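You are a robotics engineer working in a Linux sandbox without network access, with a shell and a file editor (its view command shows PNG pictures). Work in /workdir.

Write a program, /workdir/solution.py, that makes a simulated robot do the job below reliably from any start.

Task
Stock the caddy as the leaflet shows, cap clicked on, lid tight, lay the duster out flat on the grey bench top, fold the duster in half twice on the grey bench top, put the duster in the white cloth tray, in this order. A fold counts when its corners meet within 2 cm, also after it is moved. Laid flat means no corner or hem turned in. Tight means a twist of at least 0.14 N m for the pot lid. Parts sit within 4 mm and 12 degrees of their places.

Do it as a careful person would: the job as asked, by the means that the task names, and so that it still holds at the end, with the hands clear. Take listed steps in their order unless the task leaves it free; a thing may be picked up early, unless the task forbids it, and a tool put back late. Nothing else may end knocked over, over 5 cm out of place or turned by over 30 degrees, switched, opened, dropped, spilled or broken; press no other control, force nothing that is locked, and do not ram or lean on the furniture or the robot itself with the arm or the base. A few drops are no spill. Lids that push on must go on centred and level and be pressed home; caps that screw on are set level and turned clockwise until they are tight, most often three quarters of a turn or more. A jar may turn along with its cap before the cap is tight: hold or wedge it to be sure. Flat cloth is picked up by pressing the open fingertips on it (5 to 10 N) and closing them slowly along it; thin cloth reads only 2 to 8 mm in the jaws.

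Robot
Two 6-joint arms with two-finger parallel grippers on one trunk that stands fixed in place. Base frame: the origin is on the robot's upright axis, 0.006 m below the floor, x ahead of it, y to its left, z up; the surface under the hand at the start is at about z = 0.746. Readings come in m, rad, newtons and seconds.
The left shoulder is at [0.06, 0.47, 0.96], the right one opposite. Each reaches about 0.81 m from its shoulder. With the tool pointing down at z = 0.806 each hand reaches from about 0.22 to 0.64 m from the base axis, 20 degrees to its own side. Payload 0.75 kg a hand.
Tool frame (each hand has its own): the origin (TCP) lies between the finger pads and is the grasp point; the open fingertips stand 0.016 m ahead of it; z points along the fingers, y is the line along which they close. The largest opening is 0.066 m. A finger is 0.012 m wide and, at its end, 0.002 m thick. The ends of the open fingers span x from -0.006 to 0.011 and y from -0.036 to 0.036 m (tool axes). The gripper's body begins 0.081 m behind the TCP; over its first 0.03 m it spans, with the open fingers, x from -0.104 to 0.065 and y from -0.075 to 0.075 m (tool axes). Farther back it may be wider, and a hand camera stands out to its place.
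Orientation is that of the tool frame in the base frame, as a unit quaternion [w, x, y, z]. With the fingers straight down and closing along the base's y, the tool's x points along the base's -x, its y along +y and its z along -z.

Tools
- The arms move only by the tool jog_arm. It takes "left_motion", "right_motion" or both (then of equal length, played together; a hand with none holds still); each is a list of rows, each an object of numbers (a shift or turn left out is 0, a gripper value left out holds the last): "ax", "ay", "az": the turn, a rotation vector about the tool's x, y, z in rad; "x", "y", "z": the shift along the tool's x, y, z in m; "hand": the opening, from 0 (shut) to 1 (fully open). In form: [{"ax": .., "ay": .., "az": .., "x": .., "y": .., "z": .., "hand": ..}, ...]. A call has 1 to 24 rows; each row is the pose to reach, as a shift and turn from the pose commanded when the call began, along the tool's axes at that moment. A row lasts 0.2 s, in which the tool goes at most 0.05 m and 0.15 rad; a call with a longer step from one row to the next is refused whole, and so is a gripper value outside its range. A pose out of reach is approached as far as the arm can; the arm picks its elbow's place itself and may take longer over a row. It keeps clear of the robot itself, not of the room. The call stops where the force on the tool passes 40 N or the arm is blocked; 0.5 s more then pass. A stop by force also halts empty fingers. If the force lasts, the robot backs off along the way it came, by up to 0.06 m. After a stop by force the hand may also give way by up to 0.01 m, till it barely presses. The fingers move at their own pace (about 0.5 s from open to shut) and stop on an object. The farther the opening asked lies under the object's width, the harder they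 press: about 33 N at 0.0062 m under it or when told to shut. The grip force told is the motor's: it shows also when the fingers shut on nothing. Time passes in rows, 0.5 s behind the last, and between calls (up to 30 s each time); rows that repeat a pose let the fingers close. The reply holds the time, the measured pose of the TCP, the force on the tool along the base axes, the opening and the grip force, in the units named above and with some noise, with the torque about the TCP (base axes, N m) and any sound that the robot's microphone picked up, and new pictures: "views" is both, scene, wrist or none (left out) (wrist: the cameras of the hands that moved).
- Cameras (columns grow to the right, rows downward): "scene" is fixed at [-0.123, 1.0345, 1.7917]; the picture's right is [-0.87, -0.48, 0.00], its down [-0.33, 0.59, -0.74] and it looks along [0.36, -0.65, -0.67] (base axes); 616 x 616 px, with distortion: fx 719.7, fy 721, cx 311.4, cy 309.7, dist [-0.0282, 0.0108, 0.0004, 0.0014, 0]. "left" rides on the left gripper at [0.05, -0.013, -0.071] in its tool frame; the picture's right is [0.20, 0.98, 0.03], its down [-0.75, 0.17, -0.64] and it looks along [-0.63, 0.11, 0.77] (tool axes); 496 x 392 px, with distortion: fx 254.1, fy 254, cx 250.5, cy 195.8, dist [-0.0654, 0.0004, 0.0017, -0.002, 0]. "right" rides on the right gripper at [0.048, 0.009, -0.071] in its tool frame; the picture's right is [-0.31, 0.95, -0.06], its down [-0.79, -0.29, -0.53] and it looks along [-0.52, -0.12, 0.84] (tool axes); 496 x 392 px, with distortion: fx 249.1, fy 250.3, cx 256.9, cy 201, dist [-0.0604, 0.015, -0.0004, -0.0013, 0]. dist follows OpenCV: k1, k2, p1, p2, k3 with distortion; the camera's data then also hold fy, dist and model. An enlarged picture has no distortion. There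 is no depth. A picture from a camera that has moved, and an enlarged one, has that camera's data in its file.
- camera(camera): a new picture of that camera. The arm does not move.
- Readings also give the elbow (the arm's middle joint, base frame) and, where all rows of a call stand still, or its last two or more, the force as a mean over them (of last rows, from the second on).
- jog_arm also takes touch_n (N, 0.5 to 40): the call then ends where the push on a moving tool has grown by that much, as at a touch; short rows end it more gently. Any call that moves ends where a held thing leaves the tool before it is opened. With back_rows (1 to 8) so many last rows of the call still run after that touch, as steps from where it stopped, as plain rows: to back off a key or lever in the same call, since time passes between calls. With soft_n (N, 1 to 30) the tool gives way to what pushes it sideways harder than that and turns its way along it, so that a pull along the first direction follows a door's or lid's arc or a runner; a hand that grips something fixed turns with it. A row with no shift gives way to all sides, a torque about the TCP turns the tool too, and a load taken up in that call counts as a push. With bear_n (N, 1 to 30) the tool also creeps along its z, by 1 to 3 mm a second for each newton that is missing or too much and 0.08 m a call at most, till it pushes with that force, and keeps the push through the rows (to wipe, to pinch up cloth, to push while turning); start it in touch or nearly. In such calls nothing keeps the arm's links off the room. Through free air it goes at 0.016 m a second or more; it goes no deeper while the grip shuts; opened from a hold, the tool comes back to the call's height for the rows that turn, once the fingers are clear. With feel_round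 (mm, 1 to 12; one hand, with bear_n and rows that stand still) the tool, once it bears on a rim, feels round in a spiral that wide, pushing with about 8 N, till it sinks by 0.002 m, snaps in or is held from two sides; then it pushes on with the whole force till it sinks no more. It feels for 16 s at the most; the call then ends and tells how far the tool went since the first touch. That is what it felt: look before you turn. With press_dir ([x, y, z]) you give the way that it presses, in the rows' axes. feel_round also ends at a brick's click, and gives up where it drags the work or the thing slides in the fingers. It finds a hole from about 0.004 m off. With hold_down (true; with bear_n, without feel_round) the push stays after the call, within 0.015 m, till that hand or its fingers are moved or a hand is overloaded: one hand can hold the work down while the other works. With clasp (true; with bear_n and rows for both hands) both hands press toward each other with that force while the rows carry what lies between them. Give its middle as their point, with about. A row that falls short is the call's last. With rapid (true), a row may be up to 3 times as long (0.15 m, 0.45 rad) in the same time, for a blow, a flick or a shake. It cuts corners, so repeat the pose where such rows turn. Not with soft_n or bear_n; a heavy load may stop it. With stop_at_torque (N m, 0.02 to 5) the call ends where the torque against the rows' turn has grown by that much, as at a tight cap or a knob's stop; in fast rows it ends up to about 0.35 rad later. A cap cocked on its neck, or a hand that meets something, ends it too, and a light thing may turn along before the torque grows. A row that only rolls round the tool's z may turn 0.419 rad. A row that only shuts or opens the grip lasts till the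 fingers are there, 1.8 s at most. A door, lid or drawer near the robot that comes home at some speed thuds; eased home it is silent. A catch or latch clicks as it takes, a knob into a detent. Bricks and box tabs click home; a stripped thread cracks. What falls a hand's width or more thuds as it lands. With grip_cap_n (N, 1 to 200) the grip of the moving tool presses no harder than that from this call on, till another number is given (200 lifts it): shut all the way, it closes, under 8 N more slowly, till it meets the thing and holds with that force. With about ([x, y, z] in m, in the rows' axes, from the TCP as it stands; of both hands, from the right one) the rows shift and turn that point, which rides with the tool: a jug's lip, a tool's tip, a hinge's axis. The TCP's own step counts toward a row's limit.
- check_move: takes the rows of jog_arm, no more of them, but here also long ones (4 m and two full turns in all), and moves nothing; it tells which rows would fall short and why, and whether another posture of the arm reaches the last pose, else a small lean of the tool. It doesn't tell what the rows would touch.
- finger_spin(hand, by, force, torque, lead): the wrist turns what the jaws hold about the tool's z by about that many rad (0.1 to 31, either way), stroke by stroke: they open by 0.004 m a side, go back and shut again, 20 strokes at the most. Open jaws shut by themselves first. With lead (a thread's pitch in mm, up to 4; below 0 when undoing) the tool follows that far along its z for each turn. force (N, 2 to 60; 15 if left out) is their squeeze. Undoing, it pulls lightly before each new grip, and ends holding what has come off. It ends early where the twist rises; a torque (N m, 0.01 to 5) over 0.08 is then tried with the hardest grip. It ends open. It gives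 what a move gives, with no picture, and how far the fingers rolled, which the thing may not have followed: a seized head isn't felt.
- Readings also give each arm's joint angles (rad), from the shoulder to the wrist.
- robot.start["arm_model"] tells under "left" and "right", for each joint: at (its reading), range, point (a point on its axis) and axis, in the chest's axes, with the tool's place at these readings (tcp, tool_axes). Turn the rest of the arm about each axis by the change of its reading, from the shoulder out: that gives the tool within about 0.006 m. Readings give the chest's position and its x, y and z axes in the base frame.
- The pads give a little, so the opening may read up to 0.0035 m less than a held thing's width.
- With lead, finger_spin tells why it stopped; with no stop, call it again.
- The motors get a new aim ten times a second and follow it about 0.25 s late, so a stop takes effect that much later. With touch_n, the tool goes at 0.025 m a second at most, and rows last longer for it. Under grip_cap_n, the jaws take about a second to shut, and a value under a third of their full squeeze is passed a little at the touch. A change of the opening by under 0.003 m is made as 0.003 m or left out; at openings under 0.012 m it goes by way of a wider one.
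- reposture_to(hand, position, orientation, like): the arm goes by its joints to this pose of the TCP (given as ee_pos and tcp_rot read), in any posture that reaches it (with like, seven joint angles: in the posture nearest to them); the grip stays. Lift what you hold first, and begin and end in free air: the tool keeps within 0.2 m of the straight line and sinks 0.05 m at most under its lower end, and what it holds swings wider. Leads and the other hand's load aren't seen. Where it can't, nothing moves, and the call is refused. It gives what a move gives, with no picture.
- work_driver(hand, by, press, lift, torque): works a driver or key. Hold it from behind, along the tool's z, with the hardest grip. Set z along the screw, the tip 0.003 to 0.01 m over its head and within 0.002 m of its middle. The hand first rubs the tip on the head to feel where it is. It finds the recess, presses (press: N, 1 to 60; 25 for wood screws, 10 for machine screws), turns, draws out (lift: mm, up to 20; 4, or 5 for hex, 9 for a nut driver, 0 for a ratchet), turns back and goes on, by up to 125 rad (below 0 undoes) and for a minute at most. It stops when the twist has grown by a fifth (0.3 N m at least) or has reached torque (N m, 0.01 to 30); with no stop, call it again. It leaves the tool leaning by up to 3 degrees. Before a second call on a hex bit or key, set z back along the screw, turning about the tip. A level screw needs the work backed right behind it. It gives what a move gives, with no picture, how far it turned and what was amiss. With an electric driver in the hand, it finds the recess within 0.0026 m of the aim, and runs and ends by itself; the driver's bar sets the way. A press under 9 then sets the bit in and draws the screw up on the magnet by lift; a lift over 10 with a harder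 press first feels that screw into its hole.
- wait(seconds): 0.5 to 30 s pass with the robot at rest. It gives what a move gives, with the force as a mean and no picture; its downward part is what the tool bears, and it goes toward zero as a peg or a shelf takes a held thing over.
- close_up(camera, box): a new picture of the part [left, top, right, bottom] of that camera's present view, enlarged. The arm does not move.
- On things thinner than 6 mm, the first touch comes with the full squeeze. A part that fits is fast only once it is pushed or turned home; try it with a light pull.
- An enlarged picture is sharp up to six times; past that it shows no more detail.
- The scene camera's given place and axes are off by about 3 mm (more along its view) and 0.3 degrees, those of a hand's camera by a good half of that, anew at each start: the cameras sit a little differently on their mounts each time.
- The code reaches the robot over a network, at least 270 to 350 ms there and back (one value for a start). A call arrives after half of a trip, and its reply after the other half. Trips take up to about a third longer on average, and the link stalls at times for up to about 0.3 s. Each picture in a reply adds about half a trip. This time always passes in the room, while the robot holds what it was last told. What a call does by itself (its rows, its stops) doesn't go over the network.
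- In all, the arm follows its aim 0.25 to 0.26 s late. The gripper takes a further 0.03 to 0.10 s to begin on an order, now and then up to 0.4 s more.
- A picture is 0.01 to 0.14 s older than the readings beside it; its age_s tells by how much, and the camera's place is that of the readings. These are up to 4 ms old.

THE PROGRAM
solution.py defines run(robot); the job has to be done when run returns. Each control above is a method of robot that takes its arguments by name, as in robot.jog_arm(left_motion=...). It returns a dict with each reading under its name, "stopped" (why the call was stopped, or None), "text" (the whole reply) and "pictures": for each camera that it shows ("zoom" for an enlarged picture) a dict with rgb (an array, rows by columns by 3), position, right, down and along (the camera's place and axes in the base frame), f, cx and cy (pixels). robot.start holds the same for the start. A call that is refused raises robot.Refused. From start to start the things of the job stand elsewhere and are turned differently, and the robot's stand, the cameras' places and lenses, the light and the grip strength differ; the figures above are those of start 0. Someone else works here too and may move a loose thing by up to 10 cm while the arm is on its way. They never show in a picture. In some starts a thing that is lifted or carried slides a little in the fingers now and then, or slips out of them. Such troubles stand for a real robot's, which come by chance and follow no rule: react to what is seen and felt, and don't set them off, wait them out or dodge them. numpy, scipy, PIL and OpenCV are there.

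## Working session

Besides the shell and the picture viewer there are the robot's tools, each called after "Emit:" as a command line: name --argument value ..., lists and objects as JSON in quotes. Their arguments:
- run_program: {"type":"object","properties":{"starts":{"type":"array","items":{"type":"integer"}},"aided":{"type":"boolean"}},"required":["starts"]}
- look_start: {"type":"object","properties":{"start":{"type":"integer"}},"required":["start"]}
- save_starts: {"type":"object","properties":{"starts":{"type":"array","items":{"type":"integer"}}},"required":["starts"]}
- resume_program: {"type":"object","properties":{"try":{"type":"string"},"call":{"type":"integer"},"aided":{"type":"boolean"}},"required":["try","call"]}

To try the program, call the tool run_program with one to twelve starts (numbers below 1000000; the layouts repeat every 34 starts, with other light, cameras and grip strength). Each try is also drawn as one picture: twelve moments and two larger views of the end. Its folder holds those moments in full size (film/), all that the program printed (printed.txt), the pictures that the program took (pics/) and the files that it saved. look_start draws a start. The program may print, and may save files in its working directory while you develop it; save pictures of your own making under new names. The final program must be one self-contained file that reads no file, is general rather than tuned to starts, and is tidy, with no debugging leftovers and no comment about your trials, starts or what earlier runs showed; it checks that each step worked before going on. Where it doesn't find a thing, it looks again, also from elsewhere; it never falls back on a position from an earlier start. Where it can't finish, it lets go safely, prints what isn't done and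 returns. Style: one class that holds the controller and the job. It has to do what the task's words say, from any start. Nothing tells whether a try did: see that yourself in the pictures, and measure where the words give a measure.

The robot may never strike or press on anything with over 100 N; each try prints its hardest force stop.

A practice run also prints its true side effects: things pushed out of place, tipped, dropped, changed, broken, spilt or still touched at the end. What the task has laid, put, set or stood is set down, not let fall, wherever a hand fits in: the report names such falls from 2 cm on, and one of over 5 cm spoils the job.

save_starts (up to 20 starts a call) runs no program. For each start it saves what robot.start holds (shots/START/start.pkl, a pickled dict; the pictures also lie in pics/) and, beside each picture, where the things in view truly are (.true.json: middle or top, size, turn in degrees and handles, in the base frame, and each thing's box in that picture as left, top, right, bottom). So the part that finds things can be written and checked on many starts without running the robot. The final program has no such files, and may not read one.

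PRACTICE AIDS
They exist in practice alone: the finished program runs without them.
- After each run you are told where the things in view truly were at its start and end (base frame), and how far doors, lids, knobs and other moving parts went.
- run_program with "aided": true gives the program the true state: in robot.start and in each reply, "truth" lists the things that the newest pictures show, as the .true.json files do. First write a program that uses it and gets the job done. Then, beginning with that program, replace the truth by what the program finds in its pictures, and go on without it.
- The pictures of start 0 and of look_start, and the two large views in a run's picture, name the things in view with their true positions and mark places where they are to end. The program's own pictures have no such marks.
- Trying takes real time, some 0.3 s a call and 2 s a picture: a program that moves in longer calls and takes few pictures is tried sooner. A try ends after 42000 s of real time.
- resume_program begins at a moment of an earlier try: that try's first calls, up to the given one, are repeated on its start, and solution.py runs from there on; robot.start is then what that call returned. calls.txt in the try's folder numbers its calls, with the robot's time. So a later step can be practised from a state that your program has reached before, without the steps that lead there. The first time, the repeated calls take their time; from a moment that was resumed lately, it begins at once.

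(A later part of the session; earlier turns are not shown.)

```bash
cd /workdir && cat src/10_head.py src/30_control.py
```

```text
"""Stock the mould care caddy, then spread, fold and put away the duster.

All lengths are in metres and all poses are 4 x 4 matrices.  The work frame is
the base frame as the scene camera sees it; both arms are calibrated into it by
looking at the caddy, whose shape is known.
"""
import functools
import itertools

import cv2
import numpy as np
from scipy import ndimage
from scipy.optimize import least_squares

EX, EY, UP = np.eye(3)
HANDS = ("left", "right")
OTHER = {"left": "right", "right": "left"}

# The arms.  The left one counts its three rolling joints the other way round.
SENSE = {"left": -1.0, "right": 1.0}
SHOULDER = {"left": np.array([0.06, 0.47, 0.96]), "right": np.array([0.06, -0.47, 0.96])}
UPPER_ARM, FOREARM, HAND_LENGTH, ELBOW_SET = 0.30586, 0.3, 0.19975, 0.19595
JOINTS = [0, 1, 3, 4, 5, 6]
JOINT_LOW = np.array([-2.2, -1.2, 0.5, -2.85, 0.22, -2.85])
JOINT_HIGH = np.array([2.2, 1.14, 2.72, 2.85, 2.0, 2.85])
JOINT_SPARE = np.array([0.5, 0.075, 0.15, 0.18, 0.15, 0.18])
FRICTION_LAG = np.array([0.0025, 0.012, 0.0075, 0.005, 0.004, 0.0035])
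GRAVITY_LAG = np.array([0.0, 0.01, 0.008, 0.0, 0.003, 0.0])
STIFFNESS = np.array([150.0, 265.0, 227.0, 78.0, 37.0, 10.0])
PLATFORM_EDGE, PLATFORM_TOP = 0.172, 0.885
OPENING = 0.066
TIP = 0.016
TIPS = np.array([0.003, 0.0, TIP])
PADS = np.array([0.003, 0.0, 0.01])

# The things.  Each has its origin in the middle of its foot and z along its axis.
BENCH_HEIGHT = 0.74
BENCH_SIZE = (1.18, 0.68)
TRAY_SIZE = (0.24, 0.19, 0.025)
DUSTER_SIZE = np.array([0.272, 0.354, 0.0])
HEM_INSET = 0.03
SIDE_GRIP = {"left": (0.035, 0.022), "right": (0.025, 0.014)}
REST_SIZE = (0.08, 0.13, 0.012)
REST_PLATE, REST_RAIL, RAIL_AT = (0.08, 0.13, 0.004), (0.008, 0.13, 0.012), 0.028
LEAFLET_WIDTH = 0.42
LEAFLET_RISE = np.array([0.0, 0.146, 0.267])
CADDY_SIZE = (0.19, 0.096, 0.03)
BOXES = {"caddy": CADDY_SIZE, "tray": TRAY_SIZE, "rest": REST_SIZE, "duster": (0.19, 0.19, 0.055)}
HOLES = {"pot": (0.058, 0.018, 0.023), "oil": (-0.005, 0.018, 0.01485),
         "can": (-0.064, 0.018, 0.01835), "stone": (0.058, -0.031, 0.00935),
         "rod": (-0.005, -0.031, 0.00785), "brush": (-0.064, -0.031, 0.00835)}
RADIUS = {"can": 0.0175, "oil": 0.014, "pot": 0.022, "cap": 0.0175, "lid": 0.0235,
          "brush": 0.007, "rod": 0.006, "stone": 0.006}
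HEIGHT = {"can": 0.101, "oil": 0.1, "pot": 0.052, "cap": 0.027, "lid": 0.0125,
          "brush": 0.112, "rod": 0.11, "stone": 0.1}
GRIP_AT = {"can": 0.064, "oil": 0.046, "pot": 0.037, "cap": 0.014, "lid": 0.009,
           "brush": 0.072, "rod": 0.086, "stone": 0.078}
TOW_AT = {"can": 0.054, "lid": 0.006}
LOW_GRIP_AT = {"brush": 0.038, "rod": 0.048, "stone": 0.042}
# The parts in the leaflet's order: their hole, and the heights of their foot when it
# is home, when it meets the rim and when it is clear of what it goes into or onto.
SEATS = {"can": ("can", 0.007, 0.03, 0.03), "oil": ("oil", 0.007, 0.03, 0.03),
         "pot": ("pot", 0.007, 0.03, 0.03), "cap": ("can", 0.087, 0.094, 0.108),
         "lid": ("pot", 0.0535, 0.059, 0.059), "brush": ("brush", 0.007, 0.03, 0.03),
         "rod": ("rod", 0.007, 0.03, 0.03), "stone": ("stone", 0.007, 0.03, 0.03)}
STANDING = ("leaflet", "duster", "tray", "rest", "lid", "cap", "can", "oil", "pot")
LEANS = (0.0, 0.2, -0.2, 0.35, -0.4, 0.5, 0.65, 0.8, 0.95)
# Coloured bands: radius, from, to, colour, whether the lower and the upper face have it too.
BANDS = {"can": [(0.0176, 0.025, 0.074, "green", False, False), (0.005, 0.101, 0.101, "any", False, True)],
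         "oil": [(0.014, 0.001, 0.058, "orange", True, True)],
         "pot": [(0.017, 0.052, 0.052, "yellow", False, True)],
         "cap": [(0.0175, 0.0, 0.0265, "green", True, True)],
         "lid": [(0.0235, 0.0, 0.012, "red", True, True)]}
# The bars: number of sides, length of the sided part, its colour.
BARS = {"brush": (8, 0.08, "red"), "rod": (6, 0.11, "brass"), "stone": (4, 0.1, "slate")}
BRISTLES = [(0.0062, 0.086, 0.112, "brass", False, True)]
# Colours after white balance: hue and its tolerance in degrees, least saturation.
HUES = {"blue": (216, 26, 0.28), "green": (136, 32, 0.2), "red": (1, 22, 0.33),
        "orange": (28, 19, 0.38), "yellow": (42, 21, 0.3), "wood": (34, 24, 0.2), "brass": (42, 21, 0.56),
        "cloth": (38, 30, 0.3)}
LOOK_ALIKES = (("can", "cap"), ("oil", "pot", "rest", "rod"), ("pot", "duster"), ("lid", "brush"))


# ---------------------------------------------------------------- geometry

def unit(v):
    v = np.asarray(v, float)
    return v / (np.linalg.norm(v, axis=-1, keepdims=True) + 1e-12)


def length(v):
    return np.linalg.norm(v, axis=-1)


def flat(v):
    return np.asarray(v) * [1.0, 1.0, 0.0]


def bearing(v):
    return np.arctan2(v[1], v[0])


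def heading(angle):
    return np.stack([np.cos(angle), np.sin(angle), np.zeros_like(angle, float)], -1)


def wrap(angle):
    return (angle + np.pi) % (2 * np.pi) - np.pi


def ramp(value, start, end):
    return np.clip((value - start) / (end - start), 0.0, 1.0)


def turn(vector):
    return cv2.Rodrigues(np.array(vector, float))[0]


def turn_vector(rotation):
    axis = (rotation - rotation.T)[[2, 0, 1], [1, 2, 0]] / 2
    cosine = (np.trace(rotation) - 1) / 2
    if cosine < -0.9:
        return cv2.Rodrigues(np.array(rotation))[0].ravel()
    return unit(axis) * np.arctan2(length(axis), cosine) if length(axis) > 1e-4 else axis


def about_z(angle):
    c, s = np.cos(angle), np.sin(angle)
    return np.array([[c, -s, 0.0], [s, c, 0.0], [0.0, 0.0, 1.0]])


def about_y(angle):
    c, s = np.cos(angle), np.sin(angle)
    return np.array([[c, 0.0, s], [0.0, 1.0, 0.0], [-s, 0.0, c]])


def swing(start, end):
    """The shortest rotation that takes one direction to another."""
    axis = np.cross(unit(start), unit(end))
    return turn(unit(axis) * np.arctan2(length(axis), unit(start) @ unit(end)))


def pose(rotation, place):
    result = np.eye(4)
    result[:3, :3], result[:3, 3] = rotation, place
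    return result


def inverse(frame):
    return pose(frame[:3, :3].T, -frame[:3, 3] @ frame[:3, :3])


def carry(frame, points):
    return np.asarray(points) @ frame[:3, :3].T + frame[:3, 3]


def shifted(frame, by):
    return pose(frame[:3, :3], frame[:3, 3] + by)


def hinge(rotation, pivot):
    return pose(rotation, pivot - rotation @ pivot)


def nudge(six):
    return pose(turn(six[:3]), six[3:6])


def six_of(frame):
    return np.r_[turn_vector(frame[:3, :3]), frame[:3, 3]]


def between(start, end, part):
    return start @ nudge(part * six_of(inverse(start) @ end))


def pointing_down(yaw, lean=0.0, toward=None):
    """A tool orientation: the camera faces along yaw, the fingers lean toward a bearing."""
    side = np.cross(heading(yaw if toward is None else toward), UP)
    return turn(lean * side) @ about_z(yaw) @ np.diag([-1.0, 1.0, -1.0])


def box_corners(size):
    """The corners of a box that stands on the origin, the upper four first, clockwise."""
    signs = [(1, 1), (1, -1), (-1, -1), (-1, 1)]
    return np.array([[x / 2, y / 2, z] for z in (1, 0) for x, y in signs]) * size


def segment_gap(points, start, end):
    along = end - start
    part = np.clip(((points - start) * along).sum(-1) / ((along ** 2).sum(-1) + 1e-12), 0, 1)
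    return length(points - start - part[..., None] * along)


def arm_frames(hand, q):
    """The elbow's place and the tool's pose at these joint angles."""
    sense = SENSE[hand]
    waist = about_z(sense * q[0])
    forearm = waist @ about_y(q[1] + q[2])
    tool = forearm @ about_z(sense * q[3]) @ about_y(q[4]) @ about_z(sense * q[5])
    elbow = SHOULDER[hand] + UPPER_ARM * waist @ about_y(q[1] + ELBOW_SET)[:, 2]
    return elbow, pose(tool, elbow + FOREARM * forearm[:, 2] + HAND_LENGTH * tool[:, 2])


def forward(hand, q):
    return arm_frames(hand, q)[1]


def backward(hand, tool):
    """Joint angles for a tool pose, elbow up; out of reach the arm comes out straight."""
    sense = SENSE[hand]
    wrist = tool[:3, 3] - HAND_LENGTH * tool[:3, 2] - SHOULDER[hand]
    cosine = (wrist @ wrist - UPPER_ARM ** 2 - FOREARM ** 2) / (2 * UPPER_ARM * FOREARM)
    bend = np.arccos(min(max(cosine, -1.0), 1.0))
    rise = (np.arctan2(np.hypot(wrist[0], wrist[1]), wrist[2])
            - np.arctan2(FOREARM * np.sin(bend), UPPER_ARM + FOREARM * np.cos(bend)))
    rest = (about_z(bearing(wrist)) @ about_y(rise + bend)).T @ tool[:3, :3]
    return np.array([sense * bearing(wrist), rise - ELBOW_SET, bend + ELBOW_SET,
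                     sense * bearing(rest[:, 2]), np.arccos(min(max(rest[2, 2], -1.0), 1.0)),
                     sense * np.arctan2(rest[2, 1], -rest[2, 0])])


def joint_rates(hand, q, point=(0.0, 0.0, 0.0)):
    """How the tool turns, and a point that rides with it moves, with each joint."""
    here = forward(hand, q)
    moved = [forward(hand, q + 1e-5 * step) for step in np.eye(6)]
    return np.array([np.r_[turn_vector(tool[:3, :3] @ here[:3, :3].T), carry(tool, point) - carry(here, point)]
                     for tool in moved]).T / 1e-5


def joint_room(q):
    """How far a posture stays inside the range that the arm works well in."""
    return min((q - JOINT_LOW).min(), (JOINT_HIGH - q).min())


@functools.lru_cache(maxsize=None)
def hand_points(width):
    """Points on the hand's surface, in tool axes, at this opening."""
    sections = np.array([(-0.06, -0.026, 0.027, 0.007, 0.028), (-0.04, -0.026, 0.027, 0.007, 0.026),
                         (-0.02, -0.017, 0.016, 0.004, 0.019), (-0.003, -0.009, 0.012, 0.0, 0.01),
                         (0.007, -0.005, 0.01, 0.0, 0.005), (TIP, 0.0, 0.007, 0.0, 0.002)])
    half = []
    for z in np.arange(TIP, -0.06, -0.0065):
        back, front, inner, outer = (np.interp(z, sections[:, 0], column) for column in sections.T[1:])
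        half += [(x, width / 2 + outer, z) for x in np.linspace(back, front, int((front - back) / 0.008) + 2)]
        half += [(x, width / 2 + y, z) for x in (back, front) for y in (inner, (inner + outer) / 2)]
    half += itertools.product((-0.022, 0.0, 0.022), (0.0, 0.025, 0.05, 0.076), (-0.073, -0.098))
    half += itertools.product((0.045, 0.064), (0.0, 0.027), (-0.072, -0.09))
    half += [(x, y, z) for y in (0.0, 0.025) for x, z in
             [(-0.04, -0.086), (-0.07, -0.112), (-0.09, -0.103), (-0.106, -0.096), (-0.116, -0.118),
              (-0.075, -0.137), (-0.035, -0.17), (0.03, -0.17)]]
    return np.vstack([half, np.array(half) * [1, -1, 1]])


def grip_of(along, lean, ahead=0.0):
    """The pose in the tool's frame of a thing that is held so far from its foot, at this lean."""
    rotation = about_y(lean) @ np.diag([-1.0, 1.0, -1.0])
    return pose(rotation, PADS + ahead * UP - along * rotation[:, 2])


def body_points(name):
    """Points on the surface of a round thing."""
    ring = RADIUS[name] * heading(np.arange(8) * np.pi / 4)
    return np.vstack([ring + part * HEIGHT[name] * UP for part in (0.0, 0.25, 0.5, 0.75, 1.0)])


def distance_to(name, frame, points):
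    """How far points are from a thing; below zero inside it."""
    x, y, z = carry(inverse(frame), points).T
    if name in RADIUS:
        radius = RADIUS[name] + 0.001 * (name in BARS)
        if name == "oil":
            radius = np.interp(z, (0.06, 0.072, 0.081, 0.084), (radius, 0.009, 0.009, 0.005))
        gaps = [np.hypot(x, y) - radius, z - HEIGHT[name], -z]
    elif name == "leaflet":
        slope = unit(LEAFLET_RISE)
        gaps = [np.abs(x) - LEAFLET_WIDTH / 2, z * slope[1] - y * slope[2] - 0.005, z - LEAFLET_RISE[2]]
    else:
        size = BOXES[name]
        gaps = [np.abs(x) - size[0] / 2, np.abs(y) - size[1] / 2, z - size[2]]
        if name == "rest":
            gaps[2] = np.clip(np.abs(np.abs(x) - RAIL_AT) - REST_RAIL[0] / 2, gaps[2], z - REST_PLATE[2])
        elif name == "tray":
            gaps[2] = np.clip(-np.maximum(*gaps[:2]) - 0.004, gaps[2], z - 0.004)
    return np.linalg.norm(np.maximum(gaps, 0), axis=0) + np.minimum(np.max(gaps, 0), 0)

class Job:
    """The controller of both arms and the job that they do."""

    def __init__(self, robot):
        self.robot = robot
        self.now = dict(robot.start)
        pictures = robot.start["pictures"]
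        self.wide = dict(pictures)
        self.grey = {kind: np.full(3, 155.0) for kind in itertools.product(pictures, (False, True))}
        self.scene_frame = camera_pose(pictures["scene"])
        self.q = {hand: self.read_joints(hand) for hand in HANDS}
        self.aim = {hand: self.q[hand] - GRAVITY_LAG for hand in HANDS}
        self.going = {hand: np.zeros(6) for hand in HANDS}
        self.sag = {hand: GRAVITY_LAG for hand in HANDS}
        self.stand = {hand: np.eye(4) for hand in HANDS}
        self.zero = {hand: np.zeros(6) for hand in HANDS}
        self.mount = {hand: inverse(self.tool(hand)) @ camera_pose(pictures[hand]) for hand in HANDS}
        self.told_mount = dict(self.mount)
        self.level = BENCH_HEIGHT
        self.bench = None
        self.place = {}
        self.seated = []
        self.held = {hand: None for hand in HANDS}
        self.lost = {}
        self.mishaps = 0
        self.lid_turn = 0.0
        self.stocker = "left"
        self.site = None
        self.crease = None

    # ------------------------------------------------------------ readings

    def call(self, control, **arguments):
        reply = getattr(self.robot, control)(**arguments)
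        self.now.update(reply)
        for hand in HANDS:
            if hand + "_ee_pos" in reply:
                self.q[hand] = self.read_joints(hand)
        return reply

    def read_joints(self, hand):
        """The joint readings, sharpened by the tool's position, which is told more finely."""
        q = np.array(self.now[hand + "_joint angles"])[JOINTS]
        rates = joint_rates(hand, q)[3:]
        miss = np.array(self.now[hand + "_ee_pos"]) - forward(hand, q)[:3, 3]
        return q + rates.T @ np.linalg.solve(rates @ rates.T + 0.1 * np.eye(3), miss)

    @staticmethod
    def sharpen(hand, q, tool):
        """The joint readings near q that give this reading of the tool's pose."""
        weights = np.repeat([0.3, 1.0], 3)
        here = inverse(forward(hand, q))
        rates = np.array([six_of(here @ forward(hand, q + 1e-5 * step)) for step in np.eye(6)]) * weights / 1e-5
        return q + np.linalg.solve(rates @ rates.T + 1e-4 * np.eye(6), rates @ (six_of(here @ tool) * weights))

    def tool(self, hand, q=None):
        """Where the tool truly is, now or at these joint readings."""
        return self.stand[hand] @ forward(hand, (self.q[hand] if q is None else q) + self.zero[hand])

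    def posture(self, hand, tool):
        """The joint readings at which the tool truly has this pose."""
        return backward(hand, inverse(self.stand[hand]) @ tool) - self.zero[hand]

    def width(self, hand):
        return self.now[hand + "_grip_width"]

    def force(self, hand):
        return np.array(self.now[hand + "_wrist_force"])

    # ------------------------------------------------------------ motion

    def lead(self, hand, path):
        """Aims that run ahead of a joint path by what gravity and friction will hold each joint back."""
        anchor, aims = self.q[hand], []
        for q in path:
            moved = ((q - anchor) * self.going[hand] > 0) | (np.abs(q - anchor) > 0.35 * FRICTION_LAG)
            self.going[hand] = np.where(moved, np.sign(q - anchor), self.going[hand])
            anchor = np.where(moved, q, anchor)
            aims.append(q - self.sag[hand] + self.going[hand] * FRICTION_LAG)
        return np.array(aims)

    def strain(self, hand, q, force):
        """How far the aims must lie beyond a posture for the fingers to push straight down."""
        return -force * joint_rates(hand, q + self.zero[hand], PADS)[5] / STIFFNESS

    def play(self, aims, widths=None, **options):
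        """Send joint aims for one or both arms as rows; gives the last reply."""
        aims = {hand: np.clip(path, JOINT_LOW - JOINT_SPARE, JOINT_HIGH + JOINT_SPARE) for hand, path in aims.items()}
        count = max(len(path) for path in aims.values())
        frames = {hand: [forward(hand, q) for q in [self.aim[hand], *path] + [path[-1]] * (count - len(path))]
                  for hand, path in aims.items()}
        rows = {hand: [] for hand in aims}
        for i in range(count):
            steps = [six_of(inverse(path[i]) @ path[i + 1]) for path in frames.values()]
            pieces = int(max(max(length(step[:3]) / 0.148, length(step[3:]) / 0.049) for step in steps)) + 1
            for hand, path in frames.items():
                opening = (widths or {}).get(hand)
                opening = opening if opening is None else np.broadcast_to(opening, count)[i]
                rows[hand] += [(between(path[i], path[i + 1], (k + 1) / pieces), opening) for k in range(pieces)]
        origin = {hand: path[0] for hand, path in frames.items()}
        total = len(next(iter(rows.values())))
        for chunk in np.array_split(np.arange(total), -(-total // 24)):
            motions = {}
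            for hand in aims:
                motions[hand + "_motion"] = [self.row(inverse(origin[hand]) @ rows[hand][i][0], rows[hand][i][1])
                                             for i in chunk]
                origin[hand] = rows[hand][chunk[-1]][0]
            reply = self.call("jog_arm", **motions, **options)
            reply["whole"] = not reply["stopped"] and "out of reach" not in reply["text"]
            if not reply["whole"]:
                break
        for hand, path in aims.items():
            self.aim[hand] = np.array(path[-1])
            if not reply["whole"]:
                self.aim[hand], self.sag[hand], self.going[hand] = self.q[hand], GRAVITY_LAG, np.zeros(6)
        return reply

    @staticmethod
    def row(step, opening=None):
        row = dict(zip(("ax", "ay", "az", "x", "y", "z"), map(float, six_of(step))))
        if opening is not None:
            row["hand"] = float(np.clip(opening / OPENING, 0, 1))
        return row

    def follow(self, paths, widths=None, touching=False):
        """Move one or both arms along joint paths; in free air, learn how far they sag."""
        if any(q[1] > JOINT_HIGH[1] + 0.1 or q[2] < JOINT_LOW[2] - 0.2 for path in paths.values() for q in path):
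            raise RuntimeError("a way leads out of reach")
        reply = self.play({hand: self.lead(hand, path) for hand, path in paths.items()}, widths)
        if reply["stopped"]:
            raise RuntimeError(reply["stopped"])
        if reply["whole"] and not touching:
            for hand in paths:
                sag = self.q[hand] - self.aim[hand] + self.going[hand] * FRICTION_LAG
                self.sag[hand] = sag - 0.5 * np.clip(sag - self.sag[hand], -0.005, 0.005)
                if (np.abs(sag - GRAVITY_LAG) > 0.025 + 2 * GRAVITY_LAG).any():
                    self.note('RESYNC', hand, sag * 1000)  #D
                    self.aim[hand], self.sag[hand] = self.aim[hand] + sag - GRAVITY_LAG, GRAVITY_LAG

    @staticmethod
    def eased(rows):
        """The parts of a way that its rows reach, with a soft start and end."""
        steps = np.r_[0.5, np.ones(max(0, int(np.ceil(rows - 1.25)))), 0.55, 0.2]
        return np.cumsum(steps) / steps.sum()

    def joint_path(self, hand, start, end, step=0.045):
        frames = [forward(hand, q) for q in np.linspace(start, end, 7)]
        moves = np.array([six_of(inverse(a) @ b) for a, b in zip(frames, frames[1:])])
        rows = max(6 * length(moves[:, :3]).max() / 0.14, 6 * length(moves[:, 3:]).max() / step,
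                   np.abs(end - start).max() / 0.25)
        return [start + part * (end - start) for part in self.eased(rows)]

    def straight_path(self, hand, start, end, step=0.02):
        move = six_of(inverse(start) @ end)
        rows = max(length(move[:3]) / 0.12, length(move[3:]) / step)
        return [self.posture(hand, between(start, end, part)) for part in self.eased(rows)]

    def slide(self, hand, goal, step=0.02, width=None, touching=False):
        self.follow({hand: self.straight_path(hand, self.tool(hand), goal, step)}, {hand: width}, touching)

    def approach(self, hand, goal, gaps, way=-UP):
        """Near a pose by stages, so that the arm learns its lag without turning back."""
        for gap in gaps:
            self.slide(hand, shifted(goal, -gap * way), 0.012)
            miss = goal[:3, 3] - gap * way - self.tool(hand)[:3, 3]
            if length(miss) > 0.018 or (miss @ way > 0.005 and -self.force(hand) @ way > 8):
                raise RuntimeError("something is in the hand's way")

    def set_jaws(self, hand, width):
        return self.play({hand: [self.aim[hand]]}, {hand: width})

    def stir(self, hand, radius):
        """Swing the fingertips once round by the wrist alone."""
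        tool = forward(hand, self.aim[hand])
        wrist = carry(tool, -HAND_LENGTH * UP)
        swings = radius / (HAND_LENGTH + 0.03) * heading(np.arange(10) * 0.7 + 900 * radius)
        self.play({hand: [backward(hand, hinge(turn(way), wrist) @ tool) for way in swings] + [self.aim[hand]]})

    def push(self, hand, force):
        """Push straight down for a moment; gives what was heard."""
        aim, strain = self.aim[hand], self.strain(hand, self.q[hand], force)
        parts = np.r_[np.linspace(0, 1, int(force / 3) + 2)[1:], 1, 1, 0.5, 0]
        return self.play({hand: aim + np.outer(parts, strain)})["text"]
```

```bash
cd /workdir && sed -n 238,296p src/70_cloth.py && cat src/90_job.py src/35_plan.py
```

```text
            spot = rim[index] + 0.014 * unit(rim[index - 15] + rim[(index + 15) % len(rim)] - 2 * rim[index])
            stance = self.stance(hand, spot, heading(way), [pose(np.eye(3), part * (goal - spot)) for part in (0.5, 1.0)])
            if stance:
                options.append((stance[0] + 10 * length(goal - spot) - 0.5 * abs(heading(way) @ unit(spot - rim[index])),
                                hand, stance[1], goal - spot))
        if not options:
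            raise RuntimeError("the duster is out of reach")
        _, hand, tips, move = max(options, key=lambda option: option[0])
        self.note('PULL', hand, tips[:2, 3], move[:2])  #D
        self.take_aim({hand: tips}, rim)
        self.place["duster"] = shifted(self.place["duster"], move / 2)
        self.rub({hand: tips}, tips, shifted(tips, move), 0.012, 3.0)

    @staticmethod
    def corner_hold(hand, tips, outward, way, hanging, twist=0.0):
        """The orientation of a hand that has pinched a corner along its diagonal, as the duster lies (0) or hangs (1).

        The hem leads along a way.  A twist above zero tightens the hem, one below zero the duster's side.
        """
        aside = -SENSE[hand] * np.sign(way[0]) * np.cross(UP, way)
        diagonal = unit((1 - twist) * way + (1 + twist) * V.get("slant", 1) * aside)
        return (turn((hanging * np.pi / 2 + max(twist, 0.0)) * np.cross(way, UP))
                @ turn(hanging * np.pi / 2 * np.cross(UP, diagonal)) @ swing(outward, diagonal) @ tips[:3, :3])

    def hem_grips(self, rim):
        """The best two corners to hang the duster by: stances, the ways to the tips and the site's side; or None."""
        corners, options = rim_corners(rim), []
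        for first, second in itertools.permutations(corners, 2):
            along = second[0] - first[0]
            inward = unit(np.cross(UP, along))
            beyond = -((rim - first[0]) @ inward).min()
            askew = abs(unit(along) @ self.site[:3, 0])
            if length(along) > 0.24 + 0.07 * askew ** 2 and beyond < 0.06:
                options.append((first[3] + second[3] + 2 * np.exp(-((length(along) - 0.35) / 0.06) ** 2)
                                - 25 * beyond - 1.5 * askew ** 2 + inward @ self.site[:3, 0], first, second, inward))
        for score, first, second, inward in sorted(options, key=lambda option: -option[0])[:3]:
            side, stances, outward = -np.sign(inward @ self.site[:3, 0]), {}, {}
            ends = [(first[0], first[2], first[1], first[3]), second]
            for hand, (tip, hem, flank, square) in zip(HANDS[::-int(side)], ends):
                if square < 0.4:
                    hem, flank = unit(first[0] + second[0] - 2 * tip), inward
                spots = tip + 0.02 * hem + 0.016 * flank + np.outer(np.arange(0, 0.02, 0.002), hem + flank)
                spot, outward[hand] = spots[np.minimum(ring_depth(rim, spots), 0.012).argmax()], -unit(hem + flank)
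                goal = self.site_corner(hand, side, 0.03)
                stances[hand] = self.stance(hand, spot, outward[hand], [
                    shifted(hinge(self.corner_hold(hand, np.eye(4), outward[hand], side * self.site[:3, 0], hanging), spot),
                            goal - spot + hanging * 0.2 * (UP - side * self.site[:3, 0])) for hanging in (0, 1)])
            self.note('hem', score, side, first[0][:2], first[3], second[0][:2], second[3], [bool(s) for s in stances.values()])  #D
            if all(stances.values()):
                return {hand: stance[1] for hand, stance in stances.items()}, outward, side
        return None

    def span(self):
        return length(self.tips("left")[:3, 3] - self.tips("right")[:3, 3])

    def hem_poses(self, site, span, back, height, hanging, twist=0.0):
        """The poses of fingertips that hold a hem so far back from its place on a site, and so high."""
        poses, (stances, outward, side) = {}, self.hem
        for hand in HANDS:

    # ------------------------------------------------------------ the job

    def recover(self):
        """After a mishap: note what the hands have lost, and raise them."""
        self.call("wait", seconds=1.0)
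        laden = {hand: self.tips(hand) for hand in HANDS if self.site is not None and self.holds_cloth(hand)}
        if laden:
            self.sweep([{hand: shifted(tips, min(0.0, self.level + 0.03 - tips[2, 3]) * UP) for hand, tips in laden.items()}])
        for hand in HANDS:
            if self.held[hand] and not self.holds(hand, self.held[hand][0]):
                self.lost[self.held[hand][0]] = flat(self.load_pose(hand)[:3, 3]) + self.level * UP
                self.held[hand] = None
            if not self.held[hand]:
                self.set_jaws(hand, self.width(hand) + 0.012)
            tool = self.tool(hand)
            tips = carry(tool, TIPS)
            if tips[2] < self.level + 0.15:
                self.slide(hand, self.within_reach(hand, tool[:3, :3], flat(tips) + (self.level + 0.17) * UP))
        if "caddy" in self.lost:
            self.refind_caddy()
            del self.lost["caddy"]

    def achieve(self, step, *arguments, tries=8):
        """Do a step, again if something goes wrong."""
        for self.mishaps in range(tries):
            try:
                if self.mishaps:
                    self.recover()
                return step(*arguments)
            except (RuntimeError, self.robot.Refused) as error:
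                self.note('FAILED', step.__name__, arguments, error)  #D
                trouble = error
        raise RuntimeError(trouble)

    def prepare(self):
        """Find the things and calibrate the arms."""
        self.find_caddy()
        self.find_bench()
        self.survey(STANDING, self.bench[:3, 3], 1)
        for hand in (OTHER[self.stocker], self.stocker):
            self.travel(OTHER[hand], self.resting_posture(OTHER[hand], away_from=self.caddy_corners() + 0.2 * UP))
            if not self.calibrate(hand):
                raise RuntimeError(f"the {hand} hand's camera doesn't see the caddy")
        if self.refind_caddy() > 0.004:
            raise RuntimeError("the caddy was moved")
        missing = [name for name in STANDING if name not in self.place]
        if missing:
            self.survey(missing, self.place["caddy"][:3, 3] / 2 + self.bench[:3, 3] / 2 - 0.1 * EX, 8)

    def locate(self, name):
        """Find a thing whose place is not known."""
        near = self.lost.get(name, self.bench[:3, 3])
        if name in BARS:
            if name not in self.lost and "rest" not in self.place:
                self.locate("rest")
            near = self.lost.pop(name, None)
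            self.find_bars([bar for bar in BARS if bar not in self.seated],
                           self.place["rest"][:3, 3] if near is None else near)
        else:
            self.survey([name], near)
        if name not in self.place:
            raise RuntimeError(f"the {name} was not found")

    def stock(self, name):
        hand, helper = self.stocker, OTHER[self.stocker]
        for _ in range(8):
            if name in self.seated:
                return self.check_seat(hand, name)
            if self.held[hand]:
                self.fit_in(hand)
            elif self.held[helper]:
                (self.hand_over if name in BARS else self.put_aside)(helper)
            elif name in self.place:
                (self.fetch_bar if name in BARS else self.fetch)(name)
            else:
                self.locate(name)
        raise RuntimeError(f"the {name} is not in its place")

    # ------------------------------------------------------------ keeping clear

    def clearance(self, hand, q, width=OPENING, skip=(), load=None):
        """How near an arm and its load come to the robot's platform, the bench and the things on it."""
        tool = self.tool(hand, q)
        points = carry(tool, hand_points(width))
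        told = np.vstack([points, carry(forward(hand, q), hand_points(width))])
        platform = np.maximum(told[:, 0] - PLATFORM_EDGE, told[:, 2] - PLATFORM_TOP).min()
        load = load or self.held[hand]
        if load:
            points = np.vstack([points, carry(tool @ load[1], body_points(load[0]))])
            skip = (*skip, load[0])
        forearm = self.arm_spine(hand, q)[8:14]
        girth = np.r_[np.zeros(len(points)), np.full(len(forearm), 0.04)]
        points = np.vstack([points, forearm[:, :3]])
        gaps = [distance_to(name, frame, points) for name, frame in self.place.items() if name not in skip]
        if "bench" not in skip:
            gaps.append(points[:, 2] - self.level)
        return min((np.min(gaps, 0) - girth).min(), platform)

    def arm_gap(self, postures):
        left, right = (self.arm_spine(hand, postures[hand]) for hand in HANDS)
        return (length(left[:, None, :3] - right[:, :3]) - left[:, 3:] - right[:, 3]).min()

    def route(self, hand, goal):
        """A joint path to a posture: straight if that is clear, else by way of raised ones."""
        start = self.q[hand]
        wanted = min(0.04, 0.8 * self.clearance(hand, start), 0.8 * self.clearance(hand, goal))

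        def raised(q, height, drawn):
            tool = self.tool(hand, q)
            back = unit(flat(SHOULDER[hand] - tool[:3, 3])) * drawn
            lifted = shifted(tool, max(0.0, self.level + height - tool[2, 3]) * UP + back)
            return np.clip(self.posture(hand, lifted), JOINT_LOW, JOINT_HIGH)

        detours = [[]] + [[raised(start, height, 0.0), raised((start + goal) / 2, height, drawn),
                           raised(goal, height, 0.0)] for drawn in (0.0, 0.12) for height in (0.2, 0.28, 0.36)]
        options = []
        for detour in detours:
            stops = [start, *detour, goal]
            path = [q for a, b in zip(stops, stops[1:]) if np.abs(a - b).max() > 0.003
                    for q in self.joint_path(hand, a, b)] or [goal]
            options.append((min(self.clearance(hand, q) for q in path), path))
            if options[-1][0] >= wanted:
                break
        return max(options, key=lambda option: option[0])[1]

    def make_room(self, hand, postures, watch=None):
        """Take the other arm away if it is near these postures or hides the points to watch."""
        other = OTHER[hand]
        near = min(self.arm_gap({hand: q, other: self.q[other]}) for q in postures) < 0.04
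        if near or (watch is not None and self.hidden(other, self.q[other], watch) > 0):
            spines = np.vstack([self.arm_spine(hand, q)[:, :3] for q in postures])
            self.follow({other: self.route(other, self.resting_posture(other, watch, spines))})

    def travel(self, hand, goal, width=None):
        path = self.route(hand, goal)
        self.make_room(hand, path)
        self.follow({hand: path}, {hand: width})

    def park(self, points, right=None):
        """Take both arms out of the scene camera's way to some points; the right one may be told where to."""
        goals = {hand: self.resting_posture(hand, points) for hand in HANDS}
        if right is not None and not self.hidden("right", right, points):
            goals["right"] = right
        paths = {hand: self.route(hand, q) for hand, q in goals.items() if np.abs(q - self.q[hand]).max() > 0.05}
        if paths:
            self.follow(paths, {hand: OPENING for hand in paths if not self.held[hand]})

    def within_reach(self, hand, rotation, tips, level_jaws=False):
        """The pose with the fingertips at a place, leaned outward as far as the arm needs it."""
        tool = pose(rotation, tips - rotation @ TIPS)
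        axis = np.cross(unit(flat(tips - SHOULDER[hand])), UP)
        if level_jaws:
            axis = rotation[:, 1] * np.sign(rotation[:, 1] @ axis)

        def strained(lean):
            q = self.posture(hand, hinge(turn(axis * lean), tips) @ tool)
            return q[1] > JOINT_HIGH[1] - 0.02 or q[2] < 0.68 or q[4] > 1.85

        lean = 0.0
        if strained(lean):
            for step in 0.6 * 0.5 ** np.arange(9):
                lean += step * strained(lean + step)
        return hinge(turn(axis * lean), tips) @ tool
```

```bash
cd /workdir && cat dev/harness.py tmp/x1.py tmp/y3.py; echo ------; cat tmp/w9.py; echo ------; cat tmp/g.sh tmp/n.sh; cat build.py
```

```text
import pickle, time, os, traceback
np.set_printoptions(suppress=True, linewidth=220, precision=2)
TRUE = dict(caddy='care caddy', can='spray can', pot='grease pot', oil='oil bottle', brush='wire brush', rod='brass rod', stone='polishing stone', cap='can cap', lid='pot lid', duster='duster', tray='white cloth tray', rest='tool rest', bench='grey bench top', leaflet='leaflet')
V = {}
class Dev(Job):
    def __init__(self, robot, state=None):
        self.log = []; self.n = 0; self.truth = {t['name']: t for t in robot.start.get('truth', [])}; self.t0 = time.time()
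        if state is None: Job.__init__(self, robot)
        else:
            self.__dict__.update(pickle.load(open(state, 'rb'))); self.robot = robot; self.now.update(robot.start); self.__dict__.setdefault('going', {h: np.zeros(6) for h in HANDS}); self.__dict__.setdefault('lost', {}); self.stocker = 'left'; self.__dict__.setdefault('mishaps', 0); self.__dict__.setdefault('lid_turn', 0); self.__dict__.setdefault('caddy_home', self.place['caddy']); self.grey = {(c, z): self.grey.get((c, z), self.grey.get(c)).copy() for c in self.wide for z in (False, True)}
    def call(self, control, **k):
        t = time.time(); aim = {h: self.aim[h].copy() for h in HANDS}
        r = Job.call(self, control, **k); self.n += 1
        self.truth.update({t['name']: t for t in r.get('truth', [])})
        e = dict(n=self.n, control=control, args=k, reply={a: b for a, b in r.items() if a != 'pictures'}, real=time.time() - t, aim=aim, tool={h: self.tool(h) for h in HANDS}, q=dict(self.q))
        if 'camera' in k: e['frame'] = self.camera_frame(k['camera']); e['grey'] = self.grey[k['camera'], control == 'close_up'].copy()
        self.log.append(e)
        extra = [l for l in r['text'].split('\n') if not l.startswith(('time', 'left_', 'right_', 'chest', 'left joints', 'right joints', 'stops so far', 'stopped in')) and 'stops so far' not in l and 'of its own' not in l and l.strip() not in ('', 'taken')]
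        if extra or r['stopped']: self.note('   >>', control, r['stopped'], '|', ' / '.join(extra))
        return r
    def note(self, *a):
        with open('notes.txt', 'a') as f: print(f"[{self.n} {self.now.get('time')}]", *[round(float(x), 4) if isinstance(x, (float, np.floating)) else x for x in a], file=f)
    def mark(self, name):
        d = {k: v for k, v in self.__dict__.items() if k not in ('robot', 'log', 't0')}; d['now'] = {k: v for k, v in self.now.items() if k != 'pictures'}
        pickle.dump(d, open(f'state_{self.n}_{name}.pkl', 'wb')); self.note('MARK', name, 'real', round(time.time() - self.t0), 'cpu', round(time.process_time()))
    def true(self, name):
        t = self.truth.get(TRUE[name]) or self.truth.get('cloth tray' if name == 'tray' else '')
        return t
    def adopt_truth(self, names=('can','pot','oil','cap','lid','tray','rest','leaflet')):
        c = self.true('caddy'); self.off = self.place['caddy'][:3, 3] - (np.array(c['centre']) - [0, 0, .015])
        for n in names:
            t = self.truth.get('cloth tray') if n == 'tray' else self.true(n)
            if t is None: continue
            p = np.array(t['centre']) + self.off; p[2] = self.level; R = about_z(np.radians(t.get('yaw', 0)))
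            if n == 'leaflet': p = p - R @ [0, .085, 0]
            self.place[n] = pose(R, p)
    def to_true(self):
        c = self.caddy0; return pose(about_z(np.radians(c[0]['yaw'])), np.array(c[0]['centre']) - [0, 0, .015]) @ inverse(c[1])
    def miss(self, name, frame):
        if not hasattr(self, 'caddy0'): self.caddy0 = (self.true('caddy'), self.place['caddy'])
        t = self.truth.get('cloth tray') if name == 'tray' else self.true(name)
        if not t or not self.caddy0[0]: return ''
        c = np.array(t['centre']); mine = carry(self.to_true(), self.extent(name, frame).mean(0))
        return 'vs truth', ((mine - c) * 1000).round(1).tolist(), t.get('yaw'), t.get('tilt')
    def draw(self, view, outline, frame, tag):
        im = (view['image'] * 150).clip(0, 255).astype(np.uint8)[..., ::-1].copy()
        for o, f in zip(*((outline, frame) if isinstance(outline, list) else ([outline], [frame]))):
            for e in o(carry(inverse(f), view['eye'])):
                for p in project(view, carry(f, e[0])): cv2.circle(im, tuple(int(v) for v in np.clip(p, -9, 9999) + .5), 1, (255, 0, 255), -1)
        cv2.imwrite(f'fit_{self.n:03d}_{len(os.listdir(".")):03d}_{tag}.jpg', im)
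    def cloth_note(self, view, rim, tag='cloth'):
        d = self.true('duster'); c = np.r_[(rim.min(0) + rim.max(0))[:2] / 2, self.level]; H = .26; cell = .0013
        g = level_grid(c, H, cell)[::-1, ::-1].transpose(1, 0, 2); im = (sample(view['image'], project(view, g)) * 150).clip(0, 255).astype(np.uint8)[..., ::-1].copy()
        P = lambda p: (int((H - p[1] + c[1]) / cell + .5), int((H - p[0] + c[0]) / cell + .5))
        for p in rim[::4]: im[min(P(p)[1], len(im) - 1), min(P(p)[0], len(im) - 1)] = (255, 0, 255)
        for t, b, a, s in rim_corners(rim): cv2.putText(im, f'{s:.1f}', P(t - .012 * (a + b)), 0, .35, (255, 255, 255))
        box = rim_box(rim); own = []
        if d:
            own = carry(inverse(self.to_true()), np.array(d['own_corners']))
            for i, p in enumerate(own): cv2.circle(im, P(p), 2, (255, 0, 0), -1); cv2.putText(im, str(i), P(p), 0, .4, (255, 0, 0))
            own = ((own - self.level * UP) * 1000).round().astype(int).tolist()
        cv2.putText(im, f'{os.getcwd()[-11:]} {self.n} {d and d.get("lies_open")}', (3, 14), 0, .45, (255, 255, 255))
        cv2.imwrite(f'fit_{self.n:03d}_{tag}.jpg', im)
        self.note(tag, 'area', round(ring_area(rim) / .0972, 3), 'sides', (length(np.roll(box, -1, 0) - box) * 1000).round(), 'dent', round(1000 * length(even_ring(box)[:, None] - rim).min(1).max()), '|', d and (d.get('lies_open'), round(1000 * (d['top_z'] - self.caddy0[0]['centre'][2] + .015))), own, own and d['lies_open'] < .6 and ('GAP', [int(length(np.array(own[a]) - own[b])) for a, b in ((0, 3), (1, 2), (0, 1), (2, 3), (0, 2), (1, 3))]) or '')
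    def own(self):
        d = self.true('duster')
        return d and ((carry(inverse(self.to_true()), np.array(d['own_corners'])) - self.level * UP) * 1000).round().astype(int).tolist()
    def snap(self, tag, p, s=(.11, .11, .04)):
        if V.get('snap', 1): self.look('scene', p + box_corners(s)); self.note('   SNAP', tag, self.own(), [self.width(h) for h in HANDS], [int((self.tips(h)[2, 3] - self.level) * 1e3) for h in HANDS])
    def done(self): pickle.dump(self.log, open('log.pkl', 'wb'))
def find_state(robot):
    import glob
    if not robot.start.get('time'): return None
    best = []
    for f in glob.glob('/workdir/runs/*/state_*.pkl'):
        if not any(k in f for k in globals().get('MARKS', ('stocked',))): continue
        now = pickle.load(open(f, 'rb'))['now']
        best.append((abs(now['time'] - robot.start['time']) * .002 + sum(length(np.array(now[h + '_ee_pos']) - robot.start[h + '_ee_pos']) for h in HANDS), -os.path.getmtime(f), f))
    open('notes.txt', 'a').write(f'STATE {min(best)}\n')
    return min(best)[2]
def run(robot):
    job = Dev(robot, globals().get('STATE') or find_state(robot))
    try: experiment(job)
    except Exception: job.note(traceback.format_exc()); print(traceback.format_exc()[-600:])
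    finally: job.done()
def next_variant():
    L = open('/workdir/tmp/queue.txt').read().strip().split('\n'); open('/workdir/tmp/queue.txt', 'w').write('\n'.join(L[1:] + L[:1]))
    open('notes.txt', 'a').write('VARIANT ' + L[0] + '\n'); return eval('dict(' + L[0] + ')')
def at_call(j, run, n):
    j.n = n
    for h in HANDS: j.q[h] = j.read_joints(h)
    j.aim = [e for e in pickle.load(open(f'/workdir/runs/{run}/log.pkl', 'rb')) if e['n'] == n + 1][0]['aim']
STATE='/workdir/runs/062_start17/state_488_fold1.pkl'
def experiment(j):
    V.update(next_variant())
    rim=j.see_duster()
    j.swivel(rim,j.frame_of(rim,EY),pose(about_z(-.04),[.42,.0,j.level]));j.mark('turned')
    j.fold_over(j.see_duster())
    rim=j.see_duster();j.snap('end',j.place['duster'][:3,3],(.2,.2,.02));j.mark('fold2')
    j.put_away(rim)
    j.see_duster();j.snap('end',j.place['duster'][:3,3],(.25,.25,.02))
def experiment(j):
    if not j.seated:
        j.achieve(j.prepare,tries=3);j.mark('cal')
        for n in SEATS:
            j.achieve(j.stock,n,tries=6)
            if n=='lid': j.achieve(j.tighten_lid,tries=2);j.mark('tight')
        j.park(j.caddy_corners());j.mark('stocked')
    j.achieve(j.find_tray,tries=2);j.achieve(j.clear_site,tries=2);j.mark('site')
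    j.achieve(j.spread_duster,tries=3);j.mark('flat')
    j.achieve(j.fold_lengthwise,tries=2);j.mark('fold1');j.achieve(j.fold_across,tries=2);j.mark('fold2');j.achieve(j.put_away,tries=2);j.mark('end')
------
STATE='/workdir/runs/062_start17/state_488_fold1.pkl'
def side_hold(h,F,a,flip):
    n=SENSE[h]*EY;z=unit(n-V['psi']*EX);y=flip*UP
    return F[:3,:3]@about_y(a)@turn(-SENSE[h]*(np.pi/2-.8)*np.cos(a)*EX)@np.column_stack([np.cross(y,z),y,z])
def fold(j, rim):
    F=j.frame_of(rim, EX);R=F[:3,:3];box=rim_box(rim);out=-R[:,0]
    C={h:box[((box-F[:3,3])@R@[-1,-SENSE[h],0]).argmax()] for h in HANDS}
    h='right';w=.066;t=j.stance(h,C['left']-V['ay']*R[:,1]+(.005-w)*out,out,[pose(np.eye(3),w/2*out)],pose(R,C['left']-(V['ay']-.02)*R[:,1]))[1]
    t2=j.take_aim({h:t},rim)[h];M=t2@inverse(t);F=M@F;C={k:carry(M,c) for k,c in C.items()}
    tl={h:pose(turn(.06*np.cross(UP,out))@t2[:3,:3],t2[:3,3]+.003*UP)};ways={h:out}
    j.touch_down(j.raised(tl,.002,ways,w/2),w);j.stroke(tl,np.r_[w,w,np.linspace(w,V['w'],5),V['w']],3.,ways);j.snap('arch',C['left']);j.note(j.force(h),(j.tips(h)[:3,3]-C['left'])*1000)
    ins={'left':V['il'],'right':V['ir']};dep={'left':V['dl'],'right':V['dr']};back={'left':V['il']-V['cl'],'right':0}
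    def at(a,flips,drag=0,o=0,up=0):
        r={}
        for h in HANDS:
            s=(1-np.cos(a))/2;x=ins[h]+s*(.354-2*ins[h]+back[h]-drag)
            r[h]=pose(side_hold(h,F,a,flips[h]),C[h]+x*R[:,0]+SENSE[h]*(dep[h]-o)*R[:,1]+(.002+.010*s+up)*UP)
        return r
    flips={}
    for h in HANDS:
        sc={f:min(joint_room(j.posture(h,at(a,dict.fromkeys(HANDS,f),.05,0,.14*np.sin(a))[h]@pose(np.eye(3),-TIPS))) for a in np.linspace(0,np.pi,12)) for f in (-1,1)}
        flips[h]=max(sc,key=sc.get);j.note(h,sc)
    st=at(0,flips);ups={h:flips[h]*st[h][:3,1] for h in HANDS};W=.028
    for h in HANDS:
        one=lambda d:{h:d[h]}
        g=j.raised(at(0,flips,0,.05,.05),0,ups,W/2)[h]
        if h=='right':
            j.stroke(tl,np.linspace(V['w'],.05,3),0.,ways);j.sweep([j.raised(tl,.03,{h:.025*out-.02*R[:,1]}),j.raised(tl,.07,{h:.025*out-.12*R[:,1]})],touching=False)
        j.follow({h:j.route(h,j.posture(h,g@pose(np.eye(3),-TIPS)))},{h:W})
        j.sweep([one(j.raised(at(0,flips,0,.038,.008),0,ups,W/2))],.015,touching=False)
        j.sweep([one(j.raised(at(0,flips,0,.03,0),0,ups,W/2)),one(j.raised(st,0,ups,W/2))],.006);j.look(h);j.note(' SNAP ',j.own())
        j.stroke(one(st),np.r_[np.linspace(W,0,6),0],0.,ups);j.look(h);j.note(' SNAP ',j.own(),j.width(h))
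    D=V['drag'];A=np.linspace(0,np.pi,13)[1:];H=V['H']
    j.sweep([at(a,flips,D,0,H*np.sin(a)) for a in A[:6]],.014);j.snap('mid',F[:3,3],(.3,.2,.15))
    own=np.array(j.own())/1000;D=.354-(own[own[:,2]<.03].mean(0)-C['left'])@R[:,0];j.note('drag',D)
    j.sweep([at(a,flips,D,0,V['H2']*np.sin(a)) for a in A[6:]],.014);j.snap('down',F[:3,3]+.08*EX,(.25,.2,.03))
    j.play({h:[j.aim[h]]*3 for h in HANDS},dict.fromkeys(HANDS,.014))
    j.sweep([at(np.pi,flips,D,.035,.004),at(np.pi,flips,D+.03,.07,.07)],.012,touching=False)
    j.place["duster"] = shifted(F, (.09-D)*R[:,0])
def experiment(j):
    V.update(next_variant())
    rim=j.see_duster()
    j.swivel(rim,j.frame_of(rim,EY),pose(about_z(-.04),[.43,.0,j.level]));j.mark('turned')
    fold(j,j.see_duster())
    j.see_duster();j.snap('end',j.place['duster'][:3,3],(.2,.2,.02));j.mark('fold2')
------
#!/bin/bash
# g.sh RUN... : notes and SNAP pictures
A=""; for r in "$@"; do d=$(basename runs/${r}*); grep -v 'MARK\| aim ' runs/$d/notes.txt | cut -c1-220; N=$(grep ' SNAP \| cloth ' runs/$d/notes.txt | tail -n +2 | sed 's/^\[\([0-9]*\) [0-9.]*\] cloth.*/f\1/; s/^\[\([0-9]*\).*/\1/' | tr '\n' ','); A="$A $d:${N%,}"; done; python tmp/show.py ${C:-4} ${W:-400} $A
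#!/bin/bash
# usage: n.sh RUNGLOB 'regex' [width]
for d in /workdir/runs/$1; do echo "== $(basename $d)"; grep -E "$2" $d/notes.txt | sed -e "s/('vs truth', /(/" -e 's/  */ /g' | cut -c1-${3:-170}; done
"""Join the source parts into solution.py; with an experiment file, add the development harness."""
import sys,glob,re
parts=''.join(open(f).read() for f in sorted(glob.glob('/workdir/src/[0-9]*.py')))
if len(sys.argv)>1:
    text=parts+'\n'+open('/workdir/dev/harness.py').read()
    open('/workdir/dev/lib.py','w').write(text)
    if sys.argv[1]!='-': open('/workdir/solution.py','w').write(text+'\n'+open(sys.argv[1]).read())
else:
    open('/workdir/solution.py','w').write(''.join(l for l in parts.splitlines(True) if not l.rstrip().endswith('#D')))
```

```bash
cd /workdir && sed -n 222,238p src/70_cloth.py; C=4 W=420 tmp/g.sh 075 076
```

```text
        self.press([{hand: between(frame, goal, part) @ inverse(frame) @ tips for hand, tips in stances.items()}
                    for part in parts], width, force)
        self.sweep([self.raised({hand: self.tips(hand) for hand in stances}, 0.07)], touching=False)

    # ------------------------------------------------------------ spreading

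    def site_corner(self, hand, side, inset=0.0):
        """A corner of the site: side is -1 for the near edge and 1 for the far one."""
        return carry(self.site, (DUSTER_SIZE / 2 - inset) * [side, -SENSE[hand], 0])

    def pull_out(self, rim):
        """Draw that end of a heap's near hem which is farther from its place toward it."""
        options = []
        for owner, hand, way in itertools.product(HANDS, HANDS, np.arange(6) * np.pi / 6):
            goal = self.site_corner(owner, -1, 0.035)
            index = (rim @ self.site[:3, :3] @ [-1.0, -0.6 * SENSE[owner], 0]).argmax()
            spot = rim[index] + 0.014 * unit(rim[index - 15] + rim[(index + 15) % len(rim)] - 2 * rim[index])
VARIANT w=.036,ay=.042,psi=.25,il=.043,cl=.03,ir=.025,dl=.022,dr=.014,drag=.06,H=.17,H2=.11
[492 950.2] cloth area 0.493 sides [356. 135. 358. 134.] dent 4 | (0.51, 17) [[369, 167, 4], [357, -185, 6], [347, -186, 0], [360, 169, 1]] ('GAP', [9, 11, 352, 355, 353, 354])
[504 981.0] cloth area 0.497 sides [358. 136. 355. 137.] dent 5 | (0.51, 17) [[609, 63, 4], [258, 64, 6], [256, 74, 0], [610, 72, 1]] ('GAP', [9, 11, 351, 354, 353, 352])
[510 992.6]    SNAP arch [[605, 64, 4], [263, 66, 5], [260, 75, 0], [606, 72, 1]] [0.0657, 0.0351] [307, 5]
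[510 992.6] [-7.  -2.9 10.6] [ 29.71 -36.69   5.73]
[510 992.6] left {-1: np.float64(0.13696750035851712), 1: np.float64(-0.230836036616207)}
[510 992.6] right {-1: np.float64(-0.302377827477331), 1: np.float64(0.16276402894471298)}
[515 1007.0]  SNAP  [[605, 64, 4], [270, 68, 2], [277, 72, 0], [606, 72, 1]]
[517 1010.2]  SNAP  [[605, 64, 4], [271, 65, 9], [273, 61, 6], [606, 72, 1]] 0.0027
[523 1023.0]  SNAP  [[605, 64, 4], [269, 65, 5], [271, 59, 4], [606, 72, 1]]
[525 1025.7]  SNAP  [[605, 64, 4], [269, 65, 5], [271, 59, 4], [606, 72, 1]] 0.0027
[527 1030.8]    SNAP mid [[590, 64, 4], [390, 60, 199], [387, 49, 192], [592, 72, 1]] [0.0021, 0.0025] [174, 175]
[527 1030.8] drag 0.0206
[529 1036.1]    SNAP down [[590, 64, 5], [582, 46, 32], [574, 25, 23], [592, 72, 1]] [0.0021, 0.0023] [12, 10]
[535 1051.6] cloth area 0.249 sides [176. 140. 178. 135.] dent 10 | (0.27, 26) [[589, 88, 6], [586, 99, 15], [586, 93, 16], [592, 90, 1]] ('GAP', [6, 6, 14, 16, 11, 17])
[536 1051.6]    SNAP end [[589, 88, 6], [586, 99, 15], [586, 93, 16], [592, 90, 1]] [0.0659, 0.0659] [306, 307]
VARIANT tw=.056
[492 950.2] cloth area 0.493 sides [356. 135. 358. 134.] dent 4 | (0.51, 17) [[369, 167, 4], [357, -185, 6], [347, -186, 0], [360, 169, 1]] ('GAP', [9, 11, 352, 355, 353, 354])
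[504 980.8] cloth area 0.497 sides [357. 135. 355. 136.] dent 4 | (0.51, 17) [[599, 63, 5], [248, 69, 6], [246, 78, 0], [601, 71, 1]] ('GAP', [9, 11, 351, 355, 353, 353])
[512 1000.0]  SNAP  [[590, 45, 5], [248, 68, 6], [247, 78, 0], [598, 46, 1]] [0.0008, 0.0] [array([-1.54, -4.75,  2.99]), array([0.1 , 4.04, 3.3 ])]
[512 1000.0] Traceback (most recent call last):
  File "solution.py", line 2574, in run
    try: experiment(job)
         ~~~~~~~~~~^^^^^
  File "solution.py", line 2590, in experiment
    j.fold_over(j.see_duster())
    ~~~~~~~~~~~^^^^^^^^^^^^^^^^
  File "solution.py", line 2340, in fold_over
    self.check_hold(HANDS)
    ~~~~~~~~~~~~~~~^^^^^^^
  File "solution.py", line 2059, in check_hold
    raise RuntimeError("the duster slipped out of the fingers")
RuntimeError: the duster slipped out of the fingers
```

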